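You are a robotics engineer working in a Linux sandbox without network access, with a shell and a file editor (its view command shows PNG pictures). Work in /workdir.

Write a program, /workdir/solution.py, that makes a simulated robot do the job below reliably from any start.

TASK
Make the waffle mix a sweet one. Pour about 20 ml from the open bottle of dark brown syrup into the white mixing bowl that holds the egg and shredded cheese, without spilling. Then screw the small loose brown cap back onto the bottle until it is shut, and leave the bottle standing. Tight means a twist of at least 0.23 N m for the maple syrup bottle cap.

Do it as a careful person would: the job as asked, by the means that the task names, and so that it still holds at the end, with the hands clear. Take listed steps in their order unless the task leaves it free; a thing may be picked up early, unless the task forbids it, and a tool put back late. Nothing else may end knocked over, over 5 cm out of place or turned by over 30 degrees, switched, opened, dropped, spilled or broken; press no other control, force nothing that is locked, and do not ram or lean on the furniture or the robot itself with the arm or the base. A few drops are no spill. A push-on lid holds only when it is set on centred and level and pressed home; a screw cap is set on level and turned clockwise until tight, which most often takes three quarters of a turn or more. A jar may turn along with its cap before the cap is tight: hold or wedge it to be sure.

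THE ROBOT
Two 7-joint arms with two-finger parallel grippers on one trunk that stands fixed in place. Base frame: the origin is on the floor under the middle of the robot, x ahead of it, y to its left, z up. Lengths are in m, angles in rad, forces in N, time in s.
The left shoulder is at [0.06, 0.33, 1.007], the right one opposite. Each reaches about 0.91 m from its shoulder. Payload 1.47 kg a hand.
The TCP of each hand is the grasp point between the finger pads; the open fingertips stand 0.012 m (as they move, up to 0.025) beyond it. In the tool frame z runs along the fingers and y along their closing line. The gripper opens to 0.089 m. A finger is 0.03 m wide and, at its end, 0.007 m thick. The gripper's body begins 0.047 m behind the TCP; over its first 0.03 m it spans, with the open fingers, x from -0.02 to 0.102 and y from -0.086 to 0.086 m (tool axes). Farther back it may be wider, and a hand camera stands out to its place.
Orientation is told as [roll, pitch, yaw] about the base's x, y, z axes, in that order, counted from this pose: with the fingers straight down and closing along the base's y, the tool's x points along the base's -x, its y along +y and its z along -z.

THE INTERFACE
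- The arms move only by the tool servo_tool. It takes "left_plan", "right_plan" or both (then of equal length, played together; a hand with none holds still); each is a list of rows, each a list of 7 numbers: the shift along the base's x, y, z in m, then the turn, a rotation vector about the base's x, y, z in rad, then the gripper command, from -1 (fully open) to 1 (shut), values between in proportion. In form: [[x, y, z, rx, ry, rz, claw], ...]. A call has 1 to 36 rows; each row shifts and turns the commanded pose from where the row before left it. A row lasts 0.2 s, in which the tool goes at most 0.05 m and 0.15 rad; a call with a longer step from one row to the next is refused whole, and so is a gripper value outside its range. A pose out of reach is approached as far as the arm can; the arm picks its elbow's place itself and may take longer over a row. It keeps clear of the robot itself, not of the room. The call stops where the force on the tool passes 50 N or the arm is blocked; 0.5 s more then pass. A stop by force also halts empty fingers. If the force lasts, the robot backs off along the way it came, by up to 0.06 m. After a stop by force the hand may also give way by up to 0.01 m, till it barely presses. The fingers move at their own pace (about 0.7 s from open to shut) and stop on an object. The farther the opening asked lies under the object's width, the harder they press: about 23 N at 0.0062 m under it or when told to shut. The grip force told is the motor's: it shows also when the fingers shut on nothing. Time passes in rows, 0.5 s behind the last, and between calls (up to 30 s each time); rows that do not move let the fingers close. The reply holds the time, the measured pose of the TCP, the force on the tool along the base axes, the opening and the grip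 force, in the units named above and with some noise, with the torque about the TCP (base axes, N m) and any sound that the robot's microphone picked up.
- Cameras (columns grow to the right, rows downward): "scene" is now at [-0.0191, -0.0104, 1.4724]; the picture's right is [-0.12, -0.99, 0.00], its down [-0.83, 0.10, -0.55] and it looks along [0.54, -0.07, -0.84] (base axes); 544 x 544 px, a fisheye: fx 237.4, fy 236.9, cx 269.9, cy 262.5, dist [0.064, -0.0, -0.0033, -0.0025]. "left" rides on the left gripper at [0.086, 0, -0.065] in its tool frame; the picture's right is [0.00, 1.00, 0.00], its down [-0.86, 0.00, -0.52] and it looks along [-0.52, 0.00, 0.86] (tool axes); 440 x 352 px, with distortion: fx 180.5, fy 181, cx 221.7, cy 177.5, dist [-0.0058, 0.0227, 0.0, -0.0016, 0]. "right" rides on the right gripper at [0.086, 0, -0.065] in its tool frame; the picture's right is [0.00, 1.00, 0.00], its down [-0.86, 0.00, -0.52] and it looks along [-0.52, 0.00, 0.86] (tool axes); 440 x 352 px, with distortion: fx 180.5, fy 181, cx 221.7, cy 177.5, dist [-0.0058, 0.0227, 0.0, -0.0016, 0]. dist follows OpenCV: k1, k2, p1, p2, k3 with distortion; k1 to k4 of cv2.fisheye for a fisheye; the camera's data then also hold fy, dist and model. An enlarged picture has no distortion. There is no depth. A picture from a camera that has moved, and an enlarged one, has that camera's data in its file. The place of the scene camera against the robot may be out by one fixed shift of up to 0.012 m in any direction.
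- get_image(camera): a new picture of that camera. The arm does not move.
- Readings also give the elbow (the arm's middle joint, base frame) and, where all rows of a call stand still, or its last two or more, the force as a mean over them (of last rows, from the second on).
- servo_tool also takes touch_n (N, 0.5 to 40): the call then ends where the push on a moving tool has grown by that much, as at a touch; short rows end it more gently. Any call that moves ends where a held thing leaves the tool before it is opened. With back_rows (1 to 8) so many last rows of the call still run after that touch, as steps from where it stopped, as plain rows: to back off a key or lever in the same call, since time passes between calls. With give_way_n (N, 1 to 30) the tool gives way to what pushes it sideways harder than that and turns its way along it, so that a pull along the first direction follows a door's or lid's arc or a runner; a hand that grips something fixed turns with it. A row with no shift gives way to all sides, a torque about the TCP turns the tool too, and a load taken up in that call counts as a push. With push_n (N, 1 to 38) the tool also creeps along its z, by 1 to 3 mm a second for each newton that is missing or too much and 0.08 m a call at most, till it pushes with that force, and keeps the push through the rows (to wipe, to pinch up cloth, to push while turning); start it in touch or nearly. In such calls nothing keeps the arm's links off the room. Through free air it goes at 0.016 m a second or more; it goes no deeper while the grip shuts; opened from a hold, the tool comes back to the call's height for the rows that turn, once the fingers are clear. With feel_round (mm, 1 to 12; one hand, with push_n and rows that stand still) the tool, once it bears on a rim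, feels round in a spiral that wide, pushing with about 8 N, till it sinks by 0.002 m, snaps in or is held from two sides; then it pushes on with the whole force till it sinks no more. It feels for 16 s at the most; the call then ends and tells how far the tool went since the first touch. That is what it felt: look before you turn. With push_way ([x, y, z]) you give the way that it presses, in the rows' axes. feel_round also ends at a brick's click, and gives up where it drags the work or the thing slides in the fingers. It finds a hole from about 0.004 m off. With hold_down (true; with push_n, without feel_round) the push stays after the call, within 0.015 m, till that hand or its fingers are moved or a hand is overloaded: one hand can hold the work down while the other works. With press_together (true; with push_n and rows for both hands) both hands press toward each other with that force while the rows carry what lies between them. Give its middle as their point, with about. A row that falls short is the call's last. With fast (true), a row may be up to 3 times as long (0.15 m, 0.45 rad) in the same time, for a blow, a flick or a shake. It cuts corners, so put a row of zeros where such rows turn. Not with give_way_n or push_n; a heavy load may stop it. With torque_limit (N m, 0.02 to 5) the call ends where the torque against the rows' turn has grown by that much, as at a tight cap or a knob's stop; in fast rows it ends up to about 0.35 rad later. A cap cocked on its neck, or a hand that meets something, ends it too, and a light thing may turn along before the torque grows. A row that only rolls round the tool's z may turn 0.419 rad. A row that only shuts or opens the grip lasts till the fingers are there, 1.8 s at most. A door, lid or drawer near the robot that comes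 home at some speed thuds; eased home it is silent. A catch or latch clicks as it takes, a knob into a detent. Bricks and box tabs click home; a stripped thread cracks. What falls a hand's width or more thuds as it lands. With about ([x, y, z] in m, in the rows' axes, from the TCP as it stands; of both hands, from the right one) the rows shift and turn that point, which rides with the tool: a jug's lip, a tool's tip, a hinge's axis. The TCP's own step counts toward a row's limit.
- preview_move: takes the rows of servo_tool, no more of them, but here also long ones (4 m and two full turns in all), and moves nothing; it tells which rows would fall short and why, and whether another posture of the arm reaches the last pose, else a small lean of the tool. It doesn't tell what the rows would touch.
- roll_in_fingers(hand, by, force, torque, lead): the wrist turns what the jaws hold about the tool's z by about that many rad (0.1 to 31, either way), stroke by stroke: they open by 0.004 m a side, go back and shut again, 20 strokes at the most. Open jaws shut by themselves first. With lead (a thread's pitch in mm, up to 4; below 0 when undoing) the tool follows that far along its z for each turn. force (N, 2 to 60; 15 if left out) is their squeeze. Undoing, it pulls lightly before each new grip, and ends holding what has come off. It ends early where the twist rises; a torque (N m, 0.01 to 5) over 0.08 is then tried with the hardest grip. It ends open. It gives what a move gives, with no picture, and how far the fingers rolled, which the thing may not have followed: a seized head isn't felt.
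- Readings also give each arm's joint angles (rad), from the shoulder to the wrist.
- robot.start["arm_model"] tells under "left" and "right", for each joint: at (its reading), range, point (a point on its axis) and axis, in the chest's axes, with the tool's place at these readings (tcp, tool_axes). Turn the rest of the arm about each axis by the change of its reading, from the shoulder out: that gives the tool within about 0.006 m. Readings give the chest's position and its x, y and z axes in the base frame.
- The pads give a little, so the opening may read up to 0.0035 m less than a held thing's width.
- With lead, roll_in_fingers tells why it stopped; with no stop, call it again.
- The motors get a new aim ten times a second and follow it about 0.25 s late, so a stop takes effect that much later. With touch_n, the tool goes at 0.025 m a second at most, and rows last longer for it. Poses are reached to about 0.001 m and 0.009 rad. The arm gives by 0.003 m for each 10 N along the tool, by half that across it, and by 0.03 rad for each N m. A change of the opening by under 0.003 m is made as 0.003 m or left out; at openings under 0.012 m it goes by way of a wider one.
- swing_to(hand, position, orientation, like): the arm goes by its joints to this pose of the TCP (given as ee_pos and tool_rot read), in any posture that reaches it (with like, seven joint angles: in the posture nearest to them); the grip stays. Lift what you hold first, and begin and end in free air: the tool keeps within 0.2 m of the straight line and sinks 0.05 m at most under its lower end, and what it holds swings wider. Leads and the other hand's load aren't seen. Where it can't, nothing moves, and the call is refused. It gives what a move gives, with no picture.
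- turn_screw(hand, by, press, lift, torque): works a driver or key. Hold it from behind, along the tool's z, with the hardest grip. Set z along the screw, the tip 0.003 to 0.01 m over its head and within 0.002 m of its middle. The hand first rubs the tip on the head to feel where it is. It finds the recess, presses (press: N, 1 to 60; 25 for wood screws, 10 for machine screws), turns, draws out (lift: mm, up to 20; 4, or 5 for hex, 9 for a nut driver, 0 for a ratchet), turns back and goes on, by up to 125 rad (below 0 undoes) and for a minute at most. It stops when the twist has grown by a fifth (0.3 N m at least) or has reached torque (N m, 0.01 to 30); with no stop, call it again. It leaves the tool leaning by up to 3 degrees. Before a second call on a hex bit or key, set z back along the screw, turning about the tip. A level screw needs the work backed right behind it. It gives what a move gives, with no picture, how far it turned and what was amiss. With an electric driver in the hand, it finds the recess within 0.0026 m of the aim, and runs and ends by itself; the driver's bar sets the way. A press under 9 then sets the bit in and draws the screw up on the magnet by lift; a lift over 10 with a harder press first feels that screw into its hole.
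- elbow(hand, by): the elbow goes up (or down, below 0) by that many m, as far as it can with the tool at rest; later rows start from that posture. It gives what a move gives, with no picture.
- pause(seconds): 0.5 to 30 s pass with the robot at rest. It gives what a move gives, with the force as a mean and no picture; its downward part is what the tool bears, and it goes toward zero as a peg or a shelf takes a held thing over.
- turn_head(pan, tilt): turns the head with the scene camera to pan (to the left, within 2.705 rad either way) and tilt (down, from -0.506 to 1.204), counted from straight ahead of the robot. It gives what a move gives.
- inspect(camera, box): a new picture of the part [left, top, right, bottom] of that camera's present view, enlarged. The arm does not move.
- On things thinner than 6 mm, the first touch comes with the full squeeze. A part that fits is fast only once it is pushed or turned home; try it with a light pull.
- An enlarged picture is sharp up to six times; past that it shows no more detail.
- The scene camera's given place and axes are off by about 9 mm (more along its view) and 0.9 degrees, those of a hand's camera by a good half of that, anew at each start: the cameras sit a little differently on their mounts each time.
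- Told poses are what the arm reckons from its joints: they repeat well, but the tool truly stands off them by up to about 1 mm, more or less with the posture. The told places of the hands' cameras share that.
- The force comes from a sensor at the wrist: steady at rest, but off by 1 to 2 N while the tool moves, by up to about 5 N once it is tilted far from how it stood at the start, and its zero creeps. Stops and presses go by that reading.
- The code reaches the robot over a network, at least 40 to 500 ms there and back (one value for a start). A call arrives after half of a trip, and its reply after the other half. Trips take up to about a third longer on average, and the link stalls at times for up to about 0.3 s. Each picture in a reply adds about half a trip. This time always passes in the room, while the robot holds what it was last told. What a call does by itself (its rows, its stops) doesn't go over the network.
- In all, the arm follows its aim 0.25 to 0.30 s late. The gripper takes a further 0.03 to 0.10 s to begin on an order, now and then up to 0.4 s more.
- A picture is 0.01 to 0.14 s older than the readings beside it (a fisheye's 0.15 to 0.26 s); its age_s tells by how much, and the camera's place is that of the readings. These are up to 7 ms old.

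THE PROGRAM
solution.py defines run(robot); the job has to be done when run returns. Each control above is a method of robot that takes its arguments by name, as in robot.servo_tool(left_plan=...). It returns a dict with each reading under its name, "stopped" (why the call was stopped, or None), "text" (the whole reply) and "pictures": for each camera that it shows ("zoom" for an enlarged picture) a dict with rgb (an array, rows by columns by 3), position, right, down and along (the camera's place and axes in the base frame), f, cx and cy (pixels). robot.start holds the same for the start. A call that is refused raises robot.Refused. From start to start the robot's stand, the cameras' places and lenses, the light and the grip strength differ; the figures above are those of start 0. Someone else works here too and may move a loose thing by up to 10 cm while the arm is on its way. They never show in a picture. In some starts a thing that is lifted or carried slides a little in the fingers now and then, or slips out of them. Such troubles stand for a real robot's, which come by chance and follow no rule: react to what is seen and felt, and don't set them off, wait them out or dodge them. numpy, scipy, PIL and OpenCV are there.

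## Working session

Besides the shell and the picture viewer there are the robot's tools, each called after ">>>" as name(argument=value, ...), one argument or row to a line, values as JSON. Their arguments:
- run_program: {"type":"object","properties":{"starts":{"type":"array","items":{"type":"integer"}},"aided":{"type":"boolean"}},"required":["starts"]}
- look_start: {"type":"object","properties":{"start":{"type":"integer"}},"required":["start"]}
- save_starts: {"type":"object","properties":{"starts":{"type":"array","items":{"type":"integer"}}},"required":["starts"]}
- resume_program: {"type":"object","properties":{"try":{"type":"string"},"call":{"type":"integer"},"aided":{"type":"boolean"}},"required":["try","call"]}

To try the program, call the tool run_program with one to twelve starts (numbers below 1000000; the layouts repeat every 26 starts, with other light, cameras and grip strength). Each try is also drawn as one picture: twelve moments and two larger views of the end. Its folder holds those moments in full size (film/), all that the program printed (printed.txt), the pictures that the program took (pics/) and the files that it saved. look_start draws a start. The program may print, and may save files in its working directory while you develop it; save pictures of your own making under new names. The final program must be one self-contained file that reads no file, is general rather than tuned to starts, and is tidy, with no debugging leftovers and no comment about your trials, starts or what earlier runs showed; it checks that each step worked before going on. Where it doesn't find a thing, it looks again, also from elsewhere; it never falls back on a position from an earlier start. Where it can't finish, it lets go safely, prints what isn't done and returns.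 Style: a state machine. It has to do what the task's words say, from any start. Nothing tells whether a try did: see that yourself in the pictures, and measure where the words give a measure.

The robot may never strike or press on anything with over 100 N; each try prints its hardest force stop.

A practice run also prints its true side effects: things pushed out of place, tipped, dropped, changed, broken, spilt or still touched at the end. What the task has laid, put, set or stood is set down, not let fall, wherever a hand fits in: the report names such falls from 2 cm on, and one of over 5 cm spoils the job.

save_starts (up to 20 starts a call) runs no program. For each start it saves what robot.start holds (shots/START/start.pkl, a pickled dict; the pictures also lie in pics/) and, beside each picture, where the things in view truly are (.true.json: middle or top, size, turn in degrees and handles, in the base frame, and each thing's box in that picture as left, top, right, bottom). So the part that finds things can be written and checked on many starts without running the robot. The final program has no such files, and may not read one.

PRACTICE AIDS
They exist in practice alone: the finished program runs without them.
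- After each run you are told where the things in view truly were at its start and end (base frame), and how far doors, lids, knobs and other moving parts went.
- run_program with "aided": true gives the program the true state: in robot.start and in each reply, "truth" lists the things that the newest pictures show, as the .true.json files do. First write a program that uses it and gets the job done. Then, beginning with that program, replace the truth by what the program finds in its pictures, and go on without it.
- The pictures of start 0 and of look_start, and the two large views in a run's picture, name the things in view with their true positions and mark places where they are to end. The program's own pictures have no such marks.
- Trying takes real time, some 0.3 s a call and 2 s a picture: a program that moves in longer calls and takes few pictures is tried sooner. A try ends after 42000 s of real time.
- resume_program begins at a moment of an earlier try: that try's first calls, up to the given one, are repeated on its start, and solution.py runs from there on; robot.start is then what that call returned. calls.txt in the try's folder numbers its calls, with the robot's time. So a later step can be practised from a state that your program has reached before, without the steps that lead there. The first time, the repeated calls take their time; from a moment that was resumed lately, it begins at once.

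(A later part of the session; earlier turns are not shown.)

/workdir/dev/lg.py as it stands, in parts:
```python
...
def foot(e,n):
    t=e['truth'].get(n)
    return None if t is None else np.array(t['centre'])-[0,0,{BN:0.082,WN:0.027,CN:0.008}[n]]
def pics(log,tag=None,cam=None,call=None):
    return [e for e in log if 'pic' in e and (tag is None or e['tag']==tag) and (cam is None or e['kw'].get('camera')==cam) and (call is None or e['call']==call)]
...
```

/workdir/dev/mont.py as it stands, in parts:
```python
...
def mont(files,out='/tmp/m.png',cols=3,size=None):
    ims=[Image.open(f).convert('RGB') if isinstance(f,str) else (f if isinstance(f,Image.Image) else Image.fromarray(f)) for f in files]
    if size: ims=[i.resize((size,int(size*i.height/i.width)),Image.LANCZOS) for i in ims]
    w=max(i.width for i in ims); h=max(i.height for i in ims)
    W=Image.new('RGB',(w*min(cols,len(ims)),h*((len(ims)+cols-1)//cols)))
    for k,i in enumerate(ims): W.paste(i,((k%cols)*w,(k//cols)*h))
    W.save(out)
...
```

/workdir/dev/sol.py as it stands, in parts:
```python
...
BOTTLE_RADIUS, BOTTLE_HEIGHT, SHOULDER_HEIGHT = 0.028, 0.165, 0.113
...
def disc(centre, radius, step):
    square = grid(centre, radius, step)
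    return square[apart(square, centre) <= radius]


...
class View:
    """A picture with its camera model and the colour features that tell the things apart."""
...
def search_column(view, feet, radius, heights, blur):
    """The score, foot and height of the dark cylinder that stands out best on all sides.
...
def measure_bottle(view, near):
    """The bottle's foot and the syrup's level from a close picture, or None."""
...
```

```bash
cd /workdir/dev; python - <<'EOF'
from sol import *; from lg import *; from mont import *
np.set_printoptions(precision=2,suppress=True,linewidth=160)
l=one('015_start13'); ims=[]
for e in pics(l,cam='right')[:4]:
    v=View(e['pic']); B=foot(e,BN); print(e['n'],e['call'],(v.eye-B)*1000)
    ims.append(lab(e))
    for dz in (-0.03,0,0.03):
        s,f,h=search_column(v,disc(B+[0,0,dz],0.13,0.005),0.027,np.arange(0.045,SHOULDER_HEIGHT,0.01),0.005); print('  ',dz,round(s,2),(f-B)*1000,h)
mont(ims,cols=4)
for k,tag in (('015_start14','fetch_cap'),('015_start15','tighten'),('015_start15','recover')):
    l=one(k); c=0
    for e in l:
        if e['tag']==tag and 'left_plan' in e['kw']:
            r=e['read']; print(k,e['n'],np.sum(e['kw']['left_plan'],0)[:6],r['left_ee_pos'],r['left_tool_rot'],r['left_joint angles'],r['stopped'],[x for x in r['text'].split('\n') if not x.split(':')[0].startswith(('left','right','chest','head','time'))]); c+=1
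            if c>3: break
for k in ('015_start14','015_start15'):
  for e in pics(one(k),'calibrate',cam='right',call='inspect'):
    B=foot(e,BN); m=measure_bottle(View(e['pic']),B)
    print(e['n'],None if m is None else ((m[0]-B)*1000,round(m[1]*1000,1)),(np.array(e['pic']['position'])-B)*1000,round(e['pic']['f']))
EOF
```

```text
7 get_image [-217.3   -2.7  270.5]
   -0.03 0.88 [ 35.   5. -30.] 0.10500000000000001
   0 0.89 [10.  5.  0.] 0.095
   0.03 0.84 [-15.   5.  30.] 0.085
8 get_image [-217.3   -3.   270.5]
   -0.03 0.85 [ 35.   5. -30.] 0.10500000000000001
   0 0.87 [10.  5.  0.] 0.095
   0.03 0.81 [-15.   5.  30.] 0.085
9 inspect [-217.4   -3.   270.6]
   -0.03 0.69 [ 30.   5. -30.] 0.10500000000000001
   0 0.8 [0. 5. 0.] 0.10500000000000001
   0.03 0.78 [-15.   5.  30.] 0.085
11 get_image [-187.     6.1  270.7]
   -0.03 0.62 [ 25.   5. -30.] 0.10500000000000001
   0 0.86 [10.  5.  0.] 0.095
   0.03 0.78 [-15.   5.  30.] 0.085
015_start14 119 [0. 0. 0. 0. 0. 0.] [0.4198, 0.36, 1.2001] [0.0, 0.005, -1.565] [-0.274, -0.298, 0.147, 1.663, 0.038, 1.773, 1.45] None []
015_start14 120 [ 0.27 -0.21 -0.13 -0.   -0.    0.2 ] [0.6799, 0.1559, 1.0732] [0.0, 0.0, -1.37] [0.216, 0.906, 0.271, 0.38, -0.222, 1.868, 2.093] None []
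015_start14 142 [0. 0. 0. 0. 0. 0.] [0.4194, 0.3597, 1.2005] [-0.002, -0.002, -1.567] [-0.239, -0.298, 0.117, 1.663, 0.037, 1.775, 1.454] None []
015_start14 143 [ 0.27 -0.21 -0.13  0.   -0.    0.2 ] [0.6804, 0.1557, 1.0737] [0.004, 0.002, -1.379] [0.22, 0.869, 0.218, 0.445, -0.176, 1.834, 2.079] None []
015_start15 95 [0. 0. 0. 0. 0. 0.] [0.6423, 0.2119, 1.1131] [0.002, 0.004, 1.489] [-0.131, 0.571, 0.609, 0.909, -0.314, 1.738, -1.309] None []
015_start15 96 [0.   0.   0.04 0.   0.   0.  ] [0.6422, 0.2124, 1.1479] [0.0, 0.005, 1.489] [0.014, 0.709, 0.564, 0.536, -0.379, 1.951, -1.339] None []
015_start15 97 [-0.22  0.15  0.05 -0.   -0.01 -3.06] [0.4624, 0.332, 1.1905] [0.0, 0.0, -0.974] [-0.62, 1.346, 2.716, 1.41, -1.381, 2.719, -3.058] None []
015_start15 98 [0. 0. 0. 0. 0. 0.] [0.4621, 0.3318, 1.1907] [0.002, 0.002, -0.976] [-0.62, 1.344, 2.714, 1.408, -1.381, 2.719, -3.058] None []
015_start15 99 [-0.04  0.03  0.01 -0.    0.   -0.59] [0.4622, 0.3318, 1.1907] [0.002, 0.002, -0.976] [-0.62, 1.344, 2.714, 1.408, -1.381, 2.719, -3.058] None []
015_start15 100 [0. 0. 0. 0. 0. 0.] [0.4622, 0.3318, 1.1907] [0.002, 0.002, -0.976] [-0.62, 1.344, 2.714, 1.408, -1.381, 2.719, -3.058] None []
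015_start15 101 [-0.04  0.03  0.01 -0.    0.   -0.59] [0.4621, 0.3317, 1.1907] [0.002, 0.002, -0.976] [-0.62, 1.344, 2.714, 1.408, -1.381, 2.719, -3.058] None []
9 (array([2.  , 2.69, 7.99]), np.float64(70.6)) [-243.7    3.3  299.5] 786
13 (array([2.38, 2.48, 7.95]), np.float64(70.7)) [-207.6    8.4  301.2] 746
16 (array([2.79, 2.63, 6.34]), np.float64(70.9)) [-112.5    8.   215.2] 524
19 (array([2.53, 2.69, 6.79]), np.float64(70.7)) [-121.9    5.8  221.9] 524
22 (array([1.25, 2.51, 7.53]), np.float64(70.7)) [-121.9    5.6  223.9] 467
25 (array([-0.38,  3.09,  9.6 ]), np.float64(70.5)) [-85.7 -85.1 223.8] 464
9 (array([ 7.06, -6.06,  6.19]), np.float64(91.7)) [-194.9   -9.8  305.1] 721
12 (array([ 6.29, -5.05,  4.81]), np.float64(91.4)) [-120.3  -10.6  220.7] 533
15 (array([ 6.55, -4.73,  6.98]), np.float64(91.4)) [-118.8  -10.6  220.9] 486
18 (array([7.11, 1.37, 6.61]), np.float64(91.4)) [-77.8 -99.4 223.2] 484
```

View /tmp/m.png

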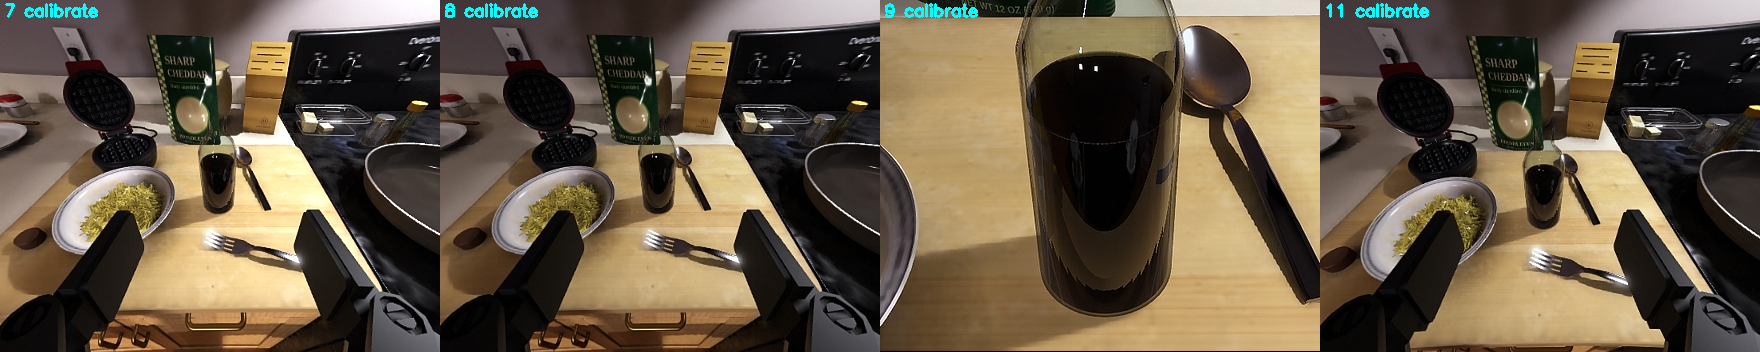

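```bash
cd /workdir && cat src/mk.sh && wc -l src/*.py && cat src/a_head.py src/b_vision.py
```

```text
#!/bin/sh
cd /workdir/src; cat [a-z]_*.py > /workdir/dev/sol.py
   71 src/a_head.py
  227 src/b_vision.py
   21 src/c_pour.py
  114 src/d_hand.py
  396 src/e_job.py
  829 total
"""Pours 20 ml of syrup into the mixing bowl, then screws the cap back on the bottle.

The right hand works the bottle from the side, the left hand the cap from above.
Places are in the base frame, in metres; a thing's "foot" is the middle of its underside.
"""

from collections import Counter
from enum import Enum, auto

import cv2
import numpy as np
from scipy.ndimage import distance_transform_edt, map_coordinates
from scipy.optimize import brentq, least_squares
from scipy.spatial.transform import Rotation

UP = np.array([0.0, 0.0, 1.0])
STILL = np.zeros(3)

# The things
WORKTOP_HEIGHT = 0.92
BOWL_RADIUS, BOWL_HEIGHT = 0.0825, 0.053
CAP_RADIUS, CAP_HEIGHT = 0.0143, 0.016
BOTTLE_RADIUS, BOTTLE_HEIGHT, SHOULDER_HEIGHT = 0.028, 0.165, 0.113
SYRUP_RADIUS = 0.026
CAVITY_HEIGHTS = (0.003, SHOULDER_HEIGHT, 0.130, 0.143, BOTTLE_HEIGHT)
CAVITY_RADII = (SYRUP_RADIUS, SYRUP_RADIUS, 0.0207, 0.010, 0.010)
ML_PER_METRE = 1e6 * np.pi * SYRUP_RADIUS ** 2

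# The job
DOSE, DOSE_SLACK = 20.0, 1.5
TIGHT_TORQUE = 0.35

# The robot
LEFT_SHOULDER, RIGHT_SHOULDER = np.array([0.06, 0.33, 1.007]), np.array([0.06, -0.33, 1.007])
LEFT_REACH, RIGHT_REACH = 0.592, 0.83
FULL_OPENING = 0.089
TOOL_AT_ZERO = np.diag([-1.0, 1.0, -1.0])
CAMERA_ON_TOOL = np.array([0.086, 0.0, -0.065])
REST = {  # position, orientation and posture at which an arm leaves the head a free view
    "left": ([0.42, 0.36, 1.2], [0.0, 0.0, -np.pi / 2], [0.0, -0.2, 0.0, 1.3, 0.0, 1.5, 1.6]),
    "right": ([0.5, -0.3, 1.17], [0.0, np.pi / 2, np.pi - 0.2], [0.3, -0.5, 0.0, 2.5, -2.5, 0.7, 2.6]),
}
GRIP_HEIGHT, CARRY_HEIGHT, POUR_HEIGHT = 0.08, 0.155, 0.135
CAP_BELOW_TCP = 0.027


class Trouble(Exception):
    """A step did not work."""


def unit(vectors):
    return vectors / (np.linalg.norm(vectors, axis=-1, keepdims=True) + 1e-12)


def apart(a, b):
    """The distance between two places as seen from above."""
    return np.linalg.norm((a - b)[..., :2], axis=-1)


def grid(centre, span, step):
    """A level square of places round the centre."""
    ticks = np.arange(-span, span + step / 2, step)
    x, y = np.meshgrid(ticks, ticks)
    return centre + np.c_[x.ravel(), y.ravel(), np.zeros(x.size)]


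def disc(centre, radius, step):
    square = grid(centre, radius, step)
    return square[apart(square, centre) <= radius]


# ---------------------------------------------------------------- pictures


class View:
    """A picture with its camera model and the colour features that tell the things apart."""

    def __init__(self, picture, eye_shift=0.0):
        self.picture = picture
        self.eye = np.asarray(picture["position"], float) + eye_shift
        self.axes = np.array([picture["right"], picture["down"], picture["along"]], float)
        rgb = cv2.GaussianBlur(picture["rgb"].astype(np.float32), (0, 0), 0.8)
        red, green, blue = np.moveaxis(rgb + 5.0, 2, 0)
        self.tan = np.maximum(green - 0.5 * blue, 1.0)
        self.yellow = np.log((red + green) / (2 * blue))
        self.red = np.log(red / green)

    def project(self, points):
        x, y, z = np.moveaxis((points - self.eye) @ self.axes.T, -1, 0)
        lens = self.picture
        k = lens.get("dist")
        if lens.get("model") == "fisheye":
            radial = np.hypot(x, y) + 1e-9
            angle = np.arctan2(radial, z)
            scale = angle * np.polyval([k[3], k[2], k[1], k[0], 1.0], angle ** 2) / radial
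            a, b = x * scale, y * scale
        else:
            a, b = x / np.maximum(z, 1e-3), y / np.maximum(z, 1e-3)
            if k is not None:
                r2 = np.minimum(a * a + b * b, 3.0)
                scale = np.polyval([k[4], k[1], k[0], 1.0], r2)
                a, b = (a * scale + 2 * k[2] * a * b + k[3] * (r2 + 2 * a * a),
                        b * scale + 2 * k[3] * a * b + k[2] * (r2 + 2 * b * b))
        return np.stack([lens["f"] * a + lens["cx"], lens.get("fy", lens["f"]) * b + lens["cy"]], -1)

    @staticmethod
    def read(feature, pixels):
        return map_coordinates(feature, [pixels[..., 1], pixels[..., 0]], order=1, cval=np.nan)

    def place(self, feet, shape):
        """Stands a shape, given as (away from the eye, leftward, up), on each foot."""
        feet = feet[..., None, :]
        away = unit((feet - self.eye) * [1, 1, 0])
        return feet + shape[:, :1] * away + shape[:, 1:2] * np.cross(UP, away) + shape[:, 2:] * UP

    def at(self, feature, feet, shape):
        return self.read(feature, self.project(self.place(feet, shape)))

    def darkness(self, feet, inner, outer):
        """For each foot and pair of points, how much darker the inner one is: -1 to 1."""
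        inside, outside = self.at(self.tan, feet, inner), self.at(self.tan, feet, outer)
        black = 0.33 * np.percentile(np.nan_to_num(outside), 70, axis=-1, keepdims=True) + 4.0
        inside, outside = np.maximum(inside, black), np.maximum(outside, black)
        return np.nan_to_num(np.clip(2.5 * (outside - inside) / (outside + inside), -1, 1))

    def box(self, points, margin):
        """A box of the picture's own shape that holds these points."""
        size = np.array(self.picture["rgb"].shape[1::-1], float)
        pixels = self.project(points)
        low, high = pixels.min(0), pixels.max(0)
        half = size / 2 * min(1.0, margin * np.max((high - low) / size))
        middle = np.clip((low + high) / 2, half, size - half)
        return [int(round(edge)) for edge in (*(middle - half), *(middle + half))]


def arc(radius, height, first, last, count):
    """Points round an upright axis; 0 degrees is the side away from the eye."""
    angles = np.radians(np.linspace(first, last, count))
    return np.c_[radius * np.cos(angles), radius * np.sin(angles), np.full(count, height)]


def column(view, foot, radius, height, count, grow=0.0, top_radius=None):
    """The outline of an upright cylinder in four equal parts: far top, both sides, near bottom."""
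    grazing = 90 + np.degrees(np.arcsin(min(radius / apart(foot, view.eye), 0.9)))
    rise = np.linspace(0.1, 0.9, count)[:, None] * height * UP
    return np.vstack([arc((top_radius or radius) + grow, height + grow / 2, -72, 72, count),
                      arc(radius + grow, 0.0, grazing, grazing, count) + rise,
                      arc(radius + grow, 0.0, -grazing, -grazing, count) + rise,
                      arc(radius + grow, -grow / 2, 122, 238, count)])


def search_column(view, feet, radius, heights, blur):
    """The score, foot and height of the dark cylinder that stands out best on all sides.

    Reflections cut a glass cylinder into bands, so the taller of two good matches is taken.
    """
    matches = []
    for height in heights:
        inner, outer = (column(view, feet.mean(0), radius, height, 6, grow) for grow in (-blur, blur))
        darkness = view.darkness(feet, inner, outer)
        scores = (darkness.mean(1) + np.percentile(darkness, 15, axis=1)) / 2
        matches.append((scores.max(), feet[scores.argmax()], height))
    return max(matches, key=lambda match: match[0] + 2 * match[2])


def fit_outline(view, feature, outline, guess, reaches, least):
    """Moves outline(values, grow) onto edges where the feature rises outward by at least `least`.

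    Gives the fitted values and, for each point of the outline, whether an edge lies on it.
    """
    values = np.array(guess, float)
    for reach in reaches:
        points = view.project(outline(values, 0.0))
        outward = view.project(outline(values, 0.001)) - points
        tangent = np.gradient(points, axis=0)
        normal = unit(np.c_[tangent[:, 1], -tangent[:, 0]])
        normal *= np.sign(np.sum(normal * outward, 1))[:, None]
        per_mm = np.median(np.linalg.norm(outward, axis=1))
        steps = np.arange(-reach * per_mm - 2.5, reach * per_mm + 2.51, 0.5)
        profile = view.read(feature, points[:, None] + steps[:, None] * normal[:, None])
        rise = np.nan_to_num(profile[:, 6:] - profile[:, :-6])
        peak = 1 + np.argmax(rise[:, 1:-1], 1)
        before, at, after = (rise[np.arange(len(peak)), peak + k] for k in (-1, 0, 1))
        between = np.clip((before - after) / np.minimum(before - 2 * at + after, -1e-6), -1, 1)
        edges = points + (steps[peak + 3] + between / 4)[:, None] * normal
        weight = (at > least) * np.sqrt(np.clip(at / (3 * least), 0, 1))

        def misses(trial):
            return np.sum((view.project(outline(trial, 0.0)) - edges) * normal, 1)

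        values = least_squares(lambda trial: weight * misses(trial), values, loss="cauchy",
                               f_scale=max(0.6, 0.15 * reach * per_mm), x_scale=0.001, max_nfev=20).x
    return values, (weight > 0) & (np.abs(misses(values)) < max(1.2, 0.5 * per_mm))


def spot_bowl(view, feet):
    """The foot at which a white wall lies round a yellow filling, or None."""
    filling = np.vstack([arc(0.012, 0.035, 0, 300, 6), arc(0.034, 0.035, 0, 330, 12)])
    wall = view.at(view.yellow, feet, arc(0.073, 0.048, -110, 110, 16))
    around = view.at(view.yellow, feet, arc(0.095, BOWL_HEIGHT, -110, 110, 16))
    white = np.percentile(wall, 75, axis=1)
    scores = np.percentile(view.at(view.yellow - view.red, feet, filling), 30, axis=1) - white
    scores = np.nan_to_num(np.minimum(scores, 0.5) + np.minimum(around.mean(1) - white, 0.3))
    return feet[scores.argmax()] if scores.max() > 0.35 else None


def measure_bowl(view, near):
    """The bowl's foot from its rim, whose size tells the distance; None if it isn't there."""
    foot = spot_bowl(view, disc(near, 0.04, 0.004))
    if foot is None:
        return None

    def outline(values, grow):
        return view.place(values, arc(BOWL_RADIUS + grow, BOWL_HEIGHT, -125, 125, 100))

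    foot, on_edge = fit_outline(view, view.yellow, outline, foot, (10, 5, 2, 2), 0.06)
    return foot if on_edge.mean() > 0.45 else None


def bowl_stands_at(view, foot):
    """Whether the far side of the bowl shows its white wall close to where it should."""
    feet = disc(foot, 0.012, 0.004)
    wall = view.at(view.yellow, feet, arc(BOWL_RADIUS - 0.012, BOWL_HEIGHT - 0.008, -60, 60, 24))
    beyond = view.at(view.yellow, feet, arc(BOWL_RADIUS + 0.015, BOWL_HEIGHT, -60, 60, 24))
    shown, white = np.isfinite(wall + beyond).sum(1), (beyond - wall > 0.15).sum(1)
    return np.any(white > np.maximum(5, 0.6 * shown))


def spot_bottle(view, near, span, step):
    """The foot and rough syrup level of the bottle, or None."""
    score, foot, level = search_column(view, disc(near, span, step), BOTTLE_RADIUS - 0.001,
                                       np.arange(0.045, SHOULDER_HEIGHT, 2 * step), max(step, 0.004))
    return (foot, level) if score > 0.52 else None


def measure_bottle(view, near):
    """The bottle's foot and the syrup's level from a close picture, or None."""
    spotted = spot_bottle(view, near, 0.02, 0.0025)
    if spotted is None:
        return None
    foot, level = spotted

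    def outline(values, grow):
        shape = column(view, values[:3], BOTTLE_RADIUS, values[3], 32, grow, SYRUP_RADIUS)
        shape[:, 1] += values[4] * shape[:, 2] / SHOULDER_HEIGHT
        return view.place(values[:3], shape)

    ground = np.nanmedian(view.at(view.tan, foot, arc(0.035, 0.0, 100, 260, 20)))
    values, on_edge = fit_outline(view, view.tan, outline, [*foot, level, 0.0], (5, 3, 1.5, 1.2), 0.05 * ground)
    return (values[:3], values[3]) if on_edge.reshape(4, -1).mean(1).min() > 0.4 and on_edge.mean() > 0.7 else None


def spot_cap(view, near, span, step):
    """The foot of the cap, or None."""
    feet = disc(near, span, step)
    reddish = view.at(view.red, feet, arc(0.006, CAP_HEIGHT, 0, 300, 6)).mean(1) > 0.2
    if not reddish.any():
        return None
    score, foot, _ = search_column(view, feet[reddish], CAP_RADIUS, [CAP_HEIGHT], step + 0.0015)
    return foot if score > 0.45 else None


def measure_cap(view, near):
    """The cap's foot from a close picture, or None."""
    foot = spot_cap(view, near, 0.008, 0.001)
    if foot is None:
        return None

    def outline(values, grow):
        return view.place(values, column(view, values, CAP_RADIUS, CAP_HEIGHT, 24, grow))

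    ground = np.nanmedian(view.at(view.tan, foot, arc(0.024, 0.0, 0, 340, 18)))
    foot, on_edge = fit_outline(view, view.tan, outline, foot, (3, 1.5, 1.0, 0.8), 0.05 * ground)
    return foot if on_edge.mean() > 0.65 else None


def syrup_drop(view, foot, level):
    """How far the syrup's far edge lies below where it is expected; infinite if it isn't seen."""
    drops = np.arange(-0.02, 0.07, 0.001)
    inner, outer = (arc(SYRUP_RADIUS + grow, level + grow, -50, 50, 14) for grow in (-0.001, 0.001))
    scores = view.darkness(foot - drops[:, None] * UP, inner, outer).mean(1)
    return np.median(drops[scores > 0.9 * scores.max()]) if scores.max() > 0.45 else np.inf


def bare_room(view, feet, bowl):
    """For a square grid of feet, how far the bare surface that the bowl stands on reaches round each."""
    pixels = view.project(feet)
    yellow, red = view.read(view.yellow, pixels), view.read(view.red, pixels)
    beside = (np.abs(apart(feet, bowl) - BOWL_RADIUS - 0.035) < 0.015) & np.isfinite(yellow)
    if not beside.any():
        return np.zeros(len(feet))
    alike = ((np.abs(yellow / np.median(yellow[beside]) - 1) < 0.45)
             & (np.abs(red - np.median(red[beside])) < 0.16))
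    side = int(round(np.sqrt(len(feet))))
    bare = cv2.medianBlur(alike.reshape(side, side).astype(np.uint8), 3)
    return distance_transform_edt(np.pad(bare, 1))[1:-1, 1:-1].ravel() * apart(feet[0], feet[1])
```

```bash
cd /workdir && cat src/c_pour.py src/d_hand.py
```

```text
# ---------------------------------------------------------------- pouring


def brimming_tilt(level):
    """The tilt at which syrup that stood at this level reaches the bottle's lip."""
    heights, slab = np.linspace(CAVITY_HEIGHTS[0], BOTTLE_HEIGHT, 400, retstep=True)
    radii = np.interp(heights, CAVITY_HEIGHTS, CAVITY_RADII)
    volume = np.sum(np.pi * radii ** 2 * np.clip((level - heights) / slab + 0.5, 0, 1))

    def surplus(tilt):
        dry = np.clip((CAVITY_RADII[-1] - (BOTTLE_HEIGHT - heights) / np.tan(tilt)) / radii, -1, 1)
        return volume - np.sum(radii ** 2 * (np.arccos(dry) - dry * np.sqrt(1 - dry ** 2)))

    return brentq(surplus, 0.3, 2.5)


def plan_dip(level, millilitres):
    """How far past the brimming tilt to dip, and for how many rows, to let this much out."""
    return np.radians(7.0), max(0, int(round(millilitres / 6.5 / 0.2)))


# ---------------------------------------------------------------- moving


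def heading(yaw):
    return np.array([np.cos(yaw), np.sin(yaw), 0.0])


def bearing(origin, target):
    return np.arctan2(target[1] - origin[1], target[0] - origin[0])


def sideways(yaw, pitch=0.0, tilt=0.0):
    """Tool axes pointing along `yaw` with the camera on top, dipped by `pitch`, tipped left by `tilt`."""
    level = np.array([[0.0, 0.0, 1.0], [0.0, -1.0, 0.0], [1.0, 0.0, 0.0]])
    return Rotation.from_euler("xyz", [-tilt, pitch, yaw]).as_matrix() @ level


def oriented(angles):
    """Tool axes for the robot's roll, pitch and yaw."""
    return Rotation.from_euler("xyz", angles).as_matrix() @ TOOL_AT_ZERO


def downward(yaw):
    """Tool axes pointing down, with the camera looking toward `yaw`."""
    return oriented([0.0, 0.0, yaw])


class Hand:
    """One arm with its gripper and camera."""

    def __init__(self, robot, side):
        self.robot, self.side = robot, side
        self.reply = robot.start
        self.claw = -1.0
        self.camera_error = np.zeros(3)

    @property
    def position(self):
        return np.array(self.reply[self.side + "_ee_pos"])

    @property
    def axes(self):
        return oriented(self.reply[self.side + "_tool_rot"])

    @property
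    def lift_force(self):
        return self.reply[self.side + "_force"][2]

    def holds(self, radius):
        return self.claw > 0 and abs(self.reply[self.side + "_opening"] - 2 * radius + 0.001) < 0.004

    def send(self, steps, **options):
        """Plays (shift, turn) steps as rows; gives the reason if they were cut short."""
        rows = [[*map(float, shift), *map(float, turn), self.claw] for shift, turn in steps]
        for first in range(0, len(rows), 36):
            self.reply = self.robot.servo_tool(**{self.side + "_plan": rows[first:first + 36]}, **options)
            if self.reply["stopped"]:
                break
        return self.reply["stopped"]

    def steps_to(self, position, axes=None, pace=0.025):
        shift = position - self.position
        turn = STILL if axes is None else Rotation.from_matrix(axes @ self.axes.T).as_rotvec()
        count = int(np.ceil(max(np.linalg.norm(shift) / pace, np.linalg.norm(turn) / 0.1, 1)))
        return [(shift / count, turn / count)] * count

    def move(self, position, axes=None, pace=0.025):
        stopped = self.send(self.steps_to(position, axes, pace))
        if stopped or np.linalg.norm(self.position - position) > 0.005:
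            raise Trouble(f"the {self.side} hand did not arrive: {stopped or 'out of reach'}")

    def rise_to(self, height):
        if height > self.position[2]:
            self.send(self.steps_to(np.r_[self.position[:2], height], pace=0.015))

    def swing_to_rest(self):
        position, orientation, posture = REST[self.side]
        self.reply = self.robot.swing_to(hand=self.side, position=position, orientation=orientation, like=posture)

    def move_to_rest(self):
        position, orientation, _ = REST[self.side]
        self.move(np.array(position), oriented(orientation), pace=0.04)

    def grip(self, opening):
        self.claw = 1 - 2 * opening / FULL_OPENING
        self.send([(STILL, STILL)])

    def touch_down(self, lowest, pace=0.002):
        """Lowers the tool till it meets something; False if it comes down to `lowest` freely."""
        return bool(self.send(self.steps_to(np.r_[self.position[:2], lowest], pace=pace), touch_n=3))

    def look(self):
        return self.view(self.robot.get_image(camera=self.side)["pictures"][self.side])

    def enlarge(self, box):
        return self.view(self.robot.inspect(camera=self.side, box=box)["pictures"]["zoom"])

    def view(self, picture):
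        return View(picture, self.axes @ self.camera_error)

    def calibrate(self, sightings):
        """Corrects the camera's place from (foot, tool axes) sightings of one thing; gives its true foot.

        The camera's error turns with the tool and the thing does not, which tells the two apart.
        """
        feet, axes = map(np.array, zip(*sightings))
        turned, shifted = np.diff(axes, axis=0).reshape(-1, 3), -np.diff(feet, axis=0).ravel()
        error = np.linalg.lstsq(turned, shifted, rcond=0.05)[0]
        if np.linalg.norm(error) > 0.03 or np.abs(turned @ error - shifted).max() > 0.004:
            raise Trouble("the looks from different sides disagree")
        self.camera_error = self.camera_error + error
        return feet[-1] + axes[-1] @ error
```

```bash
cd /workdir && cat src/e_job.py
```

```text
# ---------------------------------------------------------------- the job


class State(Enum):
    CLEAR_VIEW = auto()
    SURVEY = auto()
    CALIBRATE = auto()
    GAUGE = auto()
    POUR = auto()
    FETCH_CAP = auto()
    CHOOSE_STAND = auto()
    BRING_BOTTLE = auto()
    HOLD_BOTTLE = auto()
    SEAT_CAP = auto()
    TIGHTEN = auto()
    RETURN_BOTTLE = auto()
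    RECOVER = auto()
    FINISH = auto()


class Job:
    """The state machine: each state is the method of its name and gives the next state."""

    MOST_VISITS = 12

    def __init__(self, robot):
        self.robot = robot
        self.left, self.right = Hand(robot, "left"), Hand(robot, "right")
        self.head_error = None
        self.bowl = self.bottle = self.cap = None
        self.home = self.stand = None
        self.full_level = self.level = None
        self.gauged = self.carrying = self.on_stand = self.seated = self.tight = False

    @property
    def poured(self):
        return 0.0 if self.level is None else (self.full_level - self.level) * ML_PER_METRE

    def run(self):
        state, visits = State.CLEAR_VIEW, Counter()
        while state is not None:
            visits[state] += 1
            if visits[state] > self.MOST_VISITS:
                state = State.FINISH
            try:
                state = getattr(self, state.name.lower())()
            except (Trouble, self.robot.Refused) as trouble:
                print(f"{state.name}: {trouble}")
                state = None if state is State.FINISH else State.RECOVER
        self.report()

    def open_step(self):
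        """The first step that is still to be done."""
        if self.head_error is None:
            return State.CALIBRATE
        if self.tight:
            return State.RETURN_BOTTLE if self.on_stand else State.FINISH
        if self.seated:
            return State.HOLD_BOTTLE
        if not self.left.holds(CAP_RADIUS):
            return State.RETURN_BOTTLE if self.on_stand else State.GAUGE
        if self.stand is None:
            return State.CHOOSE_STAND
        return State.HOLD_BOTTLE if self.on_stand else State.BRING_BOTTLE

    # ---- states

    def clear_view(self):
        self.left.swing_to_rest()
        self.right.swing_to_rest()
        return State.SURVEY

    def survey(self):
        """Finds the bowl and the bottle with the head camera, turning the head if need be."""
        for pan in (0.0, 0.5, -0.5):
            self.robot.turn_head(pan=pan, tilt=0.62)
            view = self.find_bowl(0.7 * heading(pan) + WORKTOP_HEIGHT * UP, 0.45)
            spotted = view and spot_bottle(view, self.bowl, 0.3, 0.005)
            if spotted:
                self.bottle = spotted[0]
                return self.open_step()
        raise Trouble("the bowl and the bottle are not to be seen")

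    def calibrate(self):
        """Learns the right camera's error from the bottle, and then the head camera's from the bowl."""
        self.approach_bottle()
        sightings = []
        for swivel, pitch in ((0.0, 0.4), (0.0, 0.0), (0.8, 0.0)):
            self.sight_bottle(swivel, pitch)
            sightings.append((self.bottle, self.right.axes))
        self.bottle = self.right.calibrate(sightings)
        bowl = self.find_bowl(self.bowl, 0.13) and measure_bowl(self.right.look(), np.r_[self.bowl[:2], self.bottle[2]])
        if bowl is None:
            raise Trouble("the bowl is not to be seen")
        bowl[2] = self.bottle[2]
        self.head_error, self.bowl = bowl - self.bowl, bowl
        return State.GAUGE

    def gauge(self):
        """Reads the syrup's level in the standing bottle, and so how much has been poured."""
        self.level = self.sight_bottle()
        self.full_level = self.full_level or self.level
        self.home = self.bottle
        return State.POUR if self.poured < DOSE - DOSE_SLACK else State.FETCH_CAP

    def pour(self):
        """Tips the bottle over the bowl just long enough for a little less than is missing."""
        right = self.right
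        self.lift_bottle()
        yaw = self.bottle_yaw(self.bottle)
        if self.find_bowl(self.bowl, 0.13) is None:
            raise Trouble("the bowl is not to be seen")
        beside_bowl = np.r_[self.bowl[:2], self.bottle[2] + POUR_HEIGHT] - 0.095 * heading(yaw + np.pi / 2)
        margin = np.radians(6)
        right.move(beside_bowl, sideways(yaw, tilt=brimming_tilt(self.level) - margin), pace=0.015)
        if not right.holds(BOTTLE_RADIUS):
            raise Trouble("the bottle has shifted in the fingers")
        if not bowl_stands_at(right.look(), np.r_[self.bowl[:2], self.bottle[2]]):
            raise Trouble("the bowl is not under the bottle's mouth")
        dip, rows = plan_dip(self.level, self.aim())
        turn = -heading(yaw) * (margin + dip) / 3
        right.send([(STILL, turn)] * 3 + [(STILL, STILL)] * rows + [(STILL, -turn)] * 3)
        right.move(beside_bowl + 0.01 * UP, sideways(yaw, tilt=np.radians(60)))
        self.robot.pause(seconds=3)
        self.set_bottle_down(self.bottle)
        return State.GAUGE

    def aim(self):
        missing = DOSE - self.poured
        return 0.85 * missing

    def fetch_cap(self):
        """Takes the cap from above, centred on the tool's axis."""
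        left = self.left
        view = self.find_bowl(self.bowl, 0.13)
        self.cap = view and spot_cap(view, self.bowl, 0.3, 0.003)
        if self.cap is None:
            raise Trouble("the cap is not to be seen")
        yaw = np.clip(bearing(self.cap, self.bowl), -2.3, -0.8)
        left.grip(0.052)
        self.sight_cap(yaw, 0.13)
        sightings = []
        for swivel in (0.9 if yaw < -1.2 else -0.9, 0.0):
            self.sight_cap(yaw + swivel, 0.085)
            sightings.append((self.cap, left.axes))
        self.cap = left.calibrate(sightings)
        left.move(self.cap + 0.05 * UP, downward(yaw))
        if not left.touch_down(self.cap[2] - 0.005):
            raise Trouble("there is no surface beside the cap")
        left.move(np.r_[self.cap[:2], left.position[2] + 0.0045], downward(yaw))
        left.grip(0.0)
        left.move(left.position + 0.06 * UP, pace=0.015)
        self.check_cap()
        self.stand = None
        return State.CHOOSE_STAND

    def choose_stand(self):
        """Looks for a bare place on the board where both hands can work on the bottle."""
        lookout = LEFT_SHOULDER + (LEFT_REACH - 0.02) * heading(bearing(LEFT_SHOULDER, self.cap))
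        lookout = np.r_[lookout[0], lookout[1] + 0.03, self.home[2] + 0.185]
        self.left.move(lookout, downward(-np.pi / 2))
        self.find_bowl(self.bowl, 0.13)
        feet = grid(np.r_[lookout[:2], self.cap[2]], 0.2, 0.002)
        room = bare_room(self.left.look(), feet, self.bowl)
        usable = ((apart(feet, LEFT_SHOULDER) < LEFT_REACH) & (apart(feet, RIGHT_SHOULDER) < RIGHT_REACH)
                  & (apart(feet, self.bowl) > BOWL_RADIUS + 0.065) & (room > BOTTLE_RADIUS))
        if not usable.any():
            raise Trouble("there is no room to stand the bottle within reach of both hands")
        best = np.argmax(np.where(usable, np.minimum(room, 0.055) - 0.05 * apart(feet, LEFT_SHOULDER), -1))
        self.stand = np.r_[feet[best, :2], self.home[2]]
        self.wait_with_cap()
        self.check_cap()
        return State.BRING_BOTTLE

    def bring_bottle(self):
        self.sight_bottle()
        self.home = self.bottle
        self.lift_bottle()
        self.set_bottle_down(self.stand)
        return State.HOLD_BOTTLE

    def hold_bottle(self):
        """Takes a fresh grip on the standing bottle, so that it is upright and can't turn."""
        self.sight_bottle()
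        self.grip_bottle()
        return State.TIGHTEN if self.seated else State.SEAT_CAP

    def seat_cap(self):
        """Feels the height of the mouth beside its middle, then lets the cap down over the neck."""
        left = self.left
        self.check_cap()
        axes = left.axes
        on_mouth = self.bottle + (BOTTLE_HEIGHT + CAP_BELOW_TCP) * UP
        left.move(on_mouth - 0.007 * axes[:, 1] + 0.016 * UP, axes)
        if not left.touch_down(on_mouth[2] - 0.02):
            raise Trouble("the cap does not meet the bottle's mouth")
        on_mouth[2] = left.position[2]
        for nudge in ([0, 0, 0], [0, 0.004, 0], [0, -0.004, 0], [0.004, 0, 0], [-0.004, 0, 0]):
            left.rise_to(on_mouth[2] + 0.004)
            left.move(on_mouth + axes @ nudge + 0.004 * UP, axes)
            left.touch_down(on_mouth[2] - 0.016)
            if left.position[2] > on_mouth[2] - 0.006:
                left.send([(STILL, STILL)] * 5, push_n=8, feel_round=6)
            self.check_cap()
            if left.position[2] < on_mouth[2] - 0.006:
                self.seated = True
                return State.TIGHTEN
        raise Trouble("the cap does not go over the neck")

    def tighten(self):
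        """Screws the cap down till the twist rises."""
        left = self.left
        for _ in range(3):
            left.reply = self.robot.roll_in_fingers(hand="left", by=12, force=15, torque=TIGHT_TORQUE, lead=3)
            left.claw = 1 - 2 * left.reply["left_opening"] / FULL_OPENING
            if "torque asked" in (left.reply["stopped"] or ""):
                self.tight = True
                break
        if not self.tight:
            raise Trouble("the cap does not come tight")
        self.withdraw_left()
        return State.RETURN_BOTTLE

    def return_bottle(self):
        """Stands the bottle back where it was found."""
        if not self.right.holds(BOTTLE_RADIUS):
            self.sight_bottle()
        self.lift_bottle()
        self.set_bottle_down(self.home)
        self.sight_bottle()
        return self.open_step()

    def recover(self):
        """Stands the bottle down if it is held and clears the view for a fresh look."""
        self.withdraw_left()
        self.withdraw_right()
        return State.SURVEY

    def finish(self):
        """Leaves nothing held and takes the hands away."""
        self.withdraw_right()
        if self.left.holds(CAP_RADIUS):
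            self.put_cap_down()
        self.withdraw_left()

    def report(self):
        print(f"Poured {self.poured:.1f} ml." if abs(self.poured - DOSE) < 2 * DOSE_SLACK
              else f"Not done: {self.poured:.1f} ml are poured instead of {DOSE:.0f}.")
        print("The cap is tight." if self.tight else "Not done: the cap is not screwed on.")

    # ---- looking

    def find_bowl(self, near, span):
        """Updates the bowl's place from the head camera; gives an enlarged view round it, or None."""
        shift = STILL if self.head_error is None else self.head_error
        view = View(self.robot.get_image(camera="scene")["pictures"]["scene"], shift)
        spotted = spot_bowl(view, disc(near, span, 0.008))
        if spotted is None:
            return None
        box = view.box(view.place(spotted, arc(0.3, 0.05, 0, 330, 12)), 1.0)
        view = View(self.robot.inspect(camera="scene", box=box)["pictures"]["zoom"], shift)
        foot = measure_bowl(view, spotted)
        if foot is None:
            return None
        self.bowl = foot
        return view

    def bottle_yaw(self, foot):
        """The way in which the right hand comes at a bottle there, with its wrist clear of the bowl."""
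        for yaw in bearing(RIGHT_SHOULDER, foot) + np.arange(-0.3, 0.7, 0.05):
            wrist = foot - np.linspace(0.06, 0.3, 13)[:, None] * heading(yaw)
            if apart(wrist, self.bowl).min() > BOWL_RADIUS + 0.055:
                break
        return yaw

    def look_at_bottle(self, back, height, swivel, pitch):
        """Brings the right camera to this place before the bottle; gives the view and the rough foot."""
        yaw = self.bottle_yaw(self.bottle) + swivel
        axes = sideways(yaw, pitch)
        self.right.move(self.bottle - back * heading(yaw) + height * UP - axes @ CAMERA_ON_TOOL, axes)
        view = self.right.look()
        spotted = spot_bottle(view, self.bottle, 0.13, 0.005)
        if spotted is None:
            raise Trouble("the bottle is not where it was")
        return view, spotted[0]

    def approach_bottle(self):
        """Looks at the bottle from where the fingers are still above it."""
        _, self.bottle = self.look_at_bottle(0.22, 0.3, 0.0, 0.2)

    def sight_bottle(self, swivel=0.0, pitch=0.0):
        """Measures the bottle's foot from close by and gives the syrup's level."""
        if apart(self.right.position, self.bottle) > 0.18:
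            self.approach_bottle()
        for _ in range(3):
            view, foot = self.look_at_bottle(0.125, 0.216, swivel, pitch)
            bounds = np.vstack([arc(BOTTLE_RADIUS, rise, 0, 315, 8) for rise in (0.0, SHOULDER_HEIGHT)])
            measured = measure_bottle(self.right.enlarge(view.box(view.place(foot, bounds), 1.15)), foot)
            expected, self.bottle = self.bottle, foot if measured is None else measured[0]
            if measured and np.linalg.norm(self.bottle - expected) < 0.01:
                return measured[1]
        raise Trouble("the bottle can't be measured")

    def sight_cap(self, yaw, height):
        """Measures the cap's foot from above."""
        for _ in range(3):
            self.left.move(self.cap + height * UP, downward(yaw))
            view = self.left.look()
            foot = spot_cap(view, self.cap, 0.04, 0.002)
            if foot is None:
                break
            bounds = view.place(foot, arc(CAP_RADIUS, CAP_HEIGHT / 2, 0, 315, 8))
            measured = measure_cap(self.left.enlarge(view.box(bounds, 2.4)), foot)
            expected, self.cap = self.cap, foot if measured is None else measured
            if measured is not None and apart(self.cap, expected) < 0.015:
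                return
        raise Trouble("the cap is not where it was")

    # ---- handling

    def check_bottle(self):
        """Makes sure that the bottle is between the right hand's fingers at the usual height."""
        foot = self.right.position + 0.002 * self.right.axes[:, 2] - GRIP_HEIGHT * UP
        if abs(syrup_drop(self.right.look(), foot, self.level)) > 0.009:
            raise Trouble("the bottle is not in its place between the fingers")

    def check_cap(self):
        if not self.left.holds(CAP_RADIUS):
            raise Trouble("the cap is not in the fingers")

    def grip_bottle(self):
        right, yaw = self.right, self.bottle_yaw(self.bottle)
        right.move(self.bottle - 0.002 * heading(yaw) + GRIP_HEIGHT * UP, sideways(yaw), pace=0.015)
        self.check_bottle()
        right.grip(0.0)
        if not right.holds(BOTTLE_RADIUS):
            raise Trouble("the fingers did not close on the bottle")

    def lift_bottle(self):
        if not self.right.holds(BOTTLE_RADIUS):
            self.grip_bottle()
        self.carrying = True
        self.right.move(self.right.position + (CARRY_HEIGHT - GRIP_HEIGHT) * UP, pace=0.015)
        if not self.right.holds(BOTTLE_RADIUS):
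            raise Trouble("the bottle slipped out of the fingers")
        self.check_bottle()

    def set_bottle_down(self, foot):
        """Brings the bottle upright over this place, lowers it till the board bears it and lets go."""
        right, yaw = self.right, self.bottle_yaw(foot)
        if apart(right.position, foot) > 0.015:
            right.move(foot - 0.002 * heading(yaw) + CARRY_HEIGHT * UP, sideways(yaw), pace=0.015)
        self.bottle = foot
        self.on_stand = foot is self.stand or (self.on_stand and foot is not self.home)
        hanging = right.lift_force
        for _ in range(3):
            if not right.touch_down(foot[2] + GRIP_HEIGHT - 0.012, pace=0.004) or right.lift_force > hanging + 0.7:
                break
        right.grip(FULL_OPENING)
        self.carrying = False

    def wait_with_cap(self):
        self.left.move(self.stand + [0.0, 0.13, 0.21], downward(self.bottle_yaw(self.stand) - np.pi / 2))

    def put_cap_down(self):
        left = self.left
        if apart(self.cap, self.bottle) > 0.12:
            left.move(self.cap + 0.085 * UP)
        if left.touch_down(self.cap[2] - 0.02):
            left.grip(0.052)

    def withdraw_left(self):
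        """Takes the left hand up and aside; a cap that it holds stays above the worktop."""
        left = self.left
        if self.seated or not left.holds(CAP_RADIUS):
            left.grip(0.052)
        if self.bottle is not None:
            left.rise_to(self.bottle[2] + BOTTLE_HEIGHT + 0.042)
        if not left.holds(CAP_RADIUS):
            left.move_to_rest()
        elif self.stand is not None:
            self.wait_with_cap()

    def withdraw_right(self):
        """Stands the bottle down if it is carried, lets go and takes the right hand away."""
        right = self.right
        if self.carrying:
            self.set_bottle_down(self.bottle)
        right.grip(FULL_OPENING)
        if self.bottle is not None and apart(right.position, self.bottle) < 0.15:
            right.move(np.r_[(right.position - 0.07 * right.axes[:, 2])[:2], self.bottle[2] + 0.2])
        right.move_to_rest()


def run(robot):
    Job(robot).run()
```

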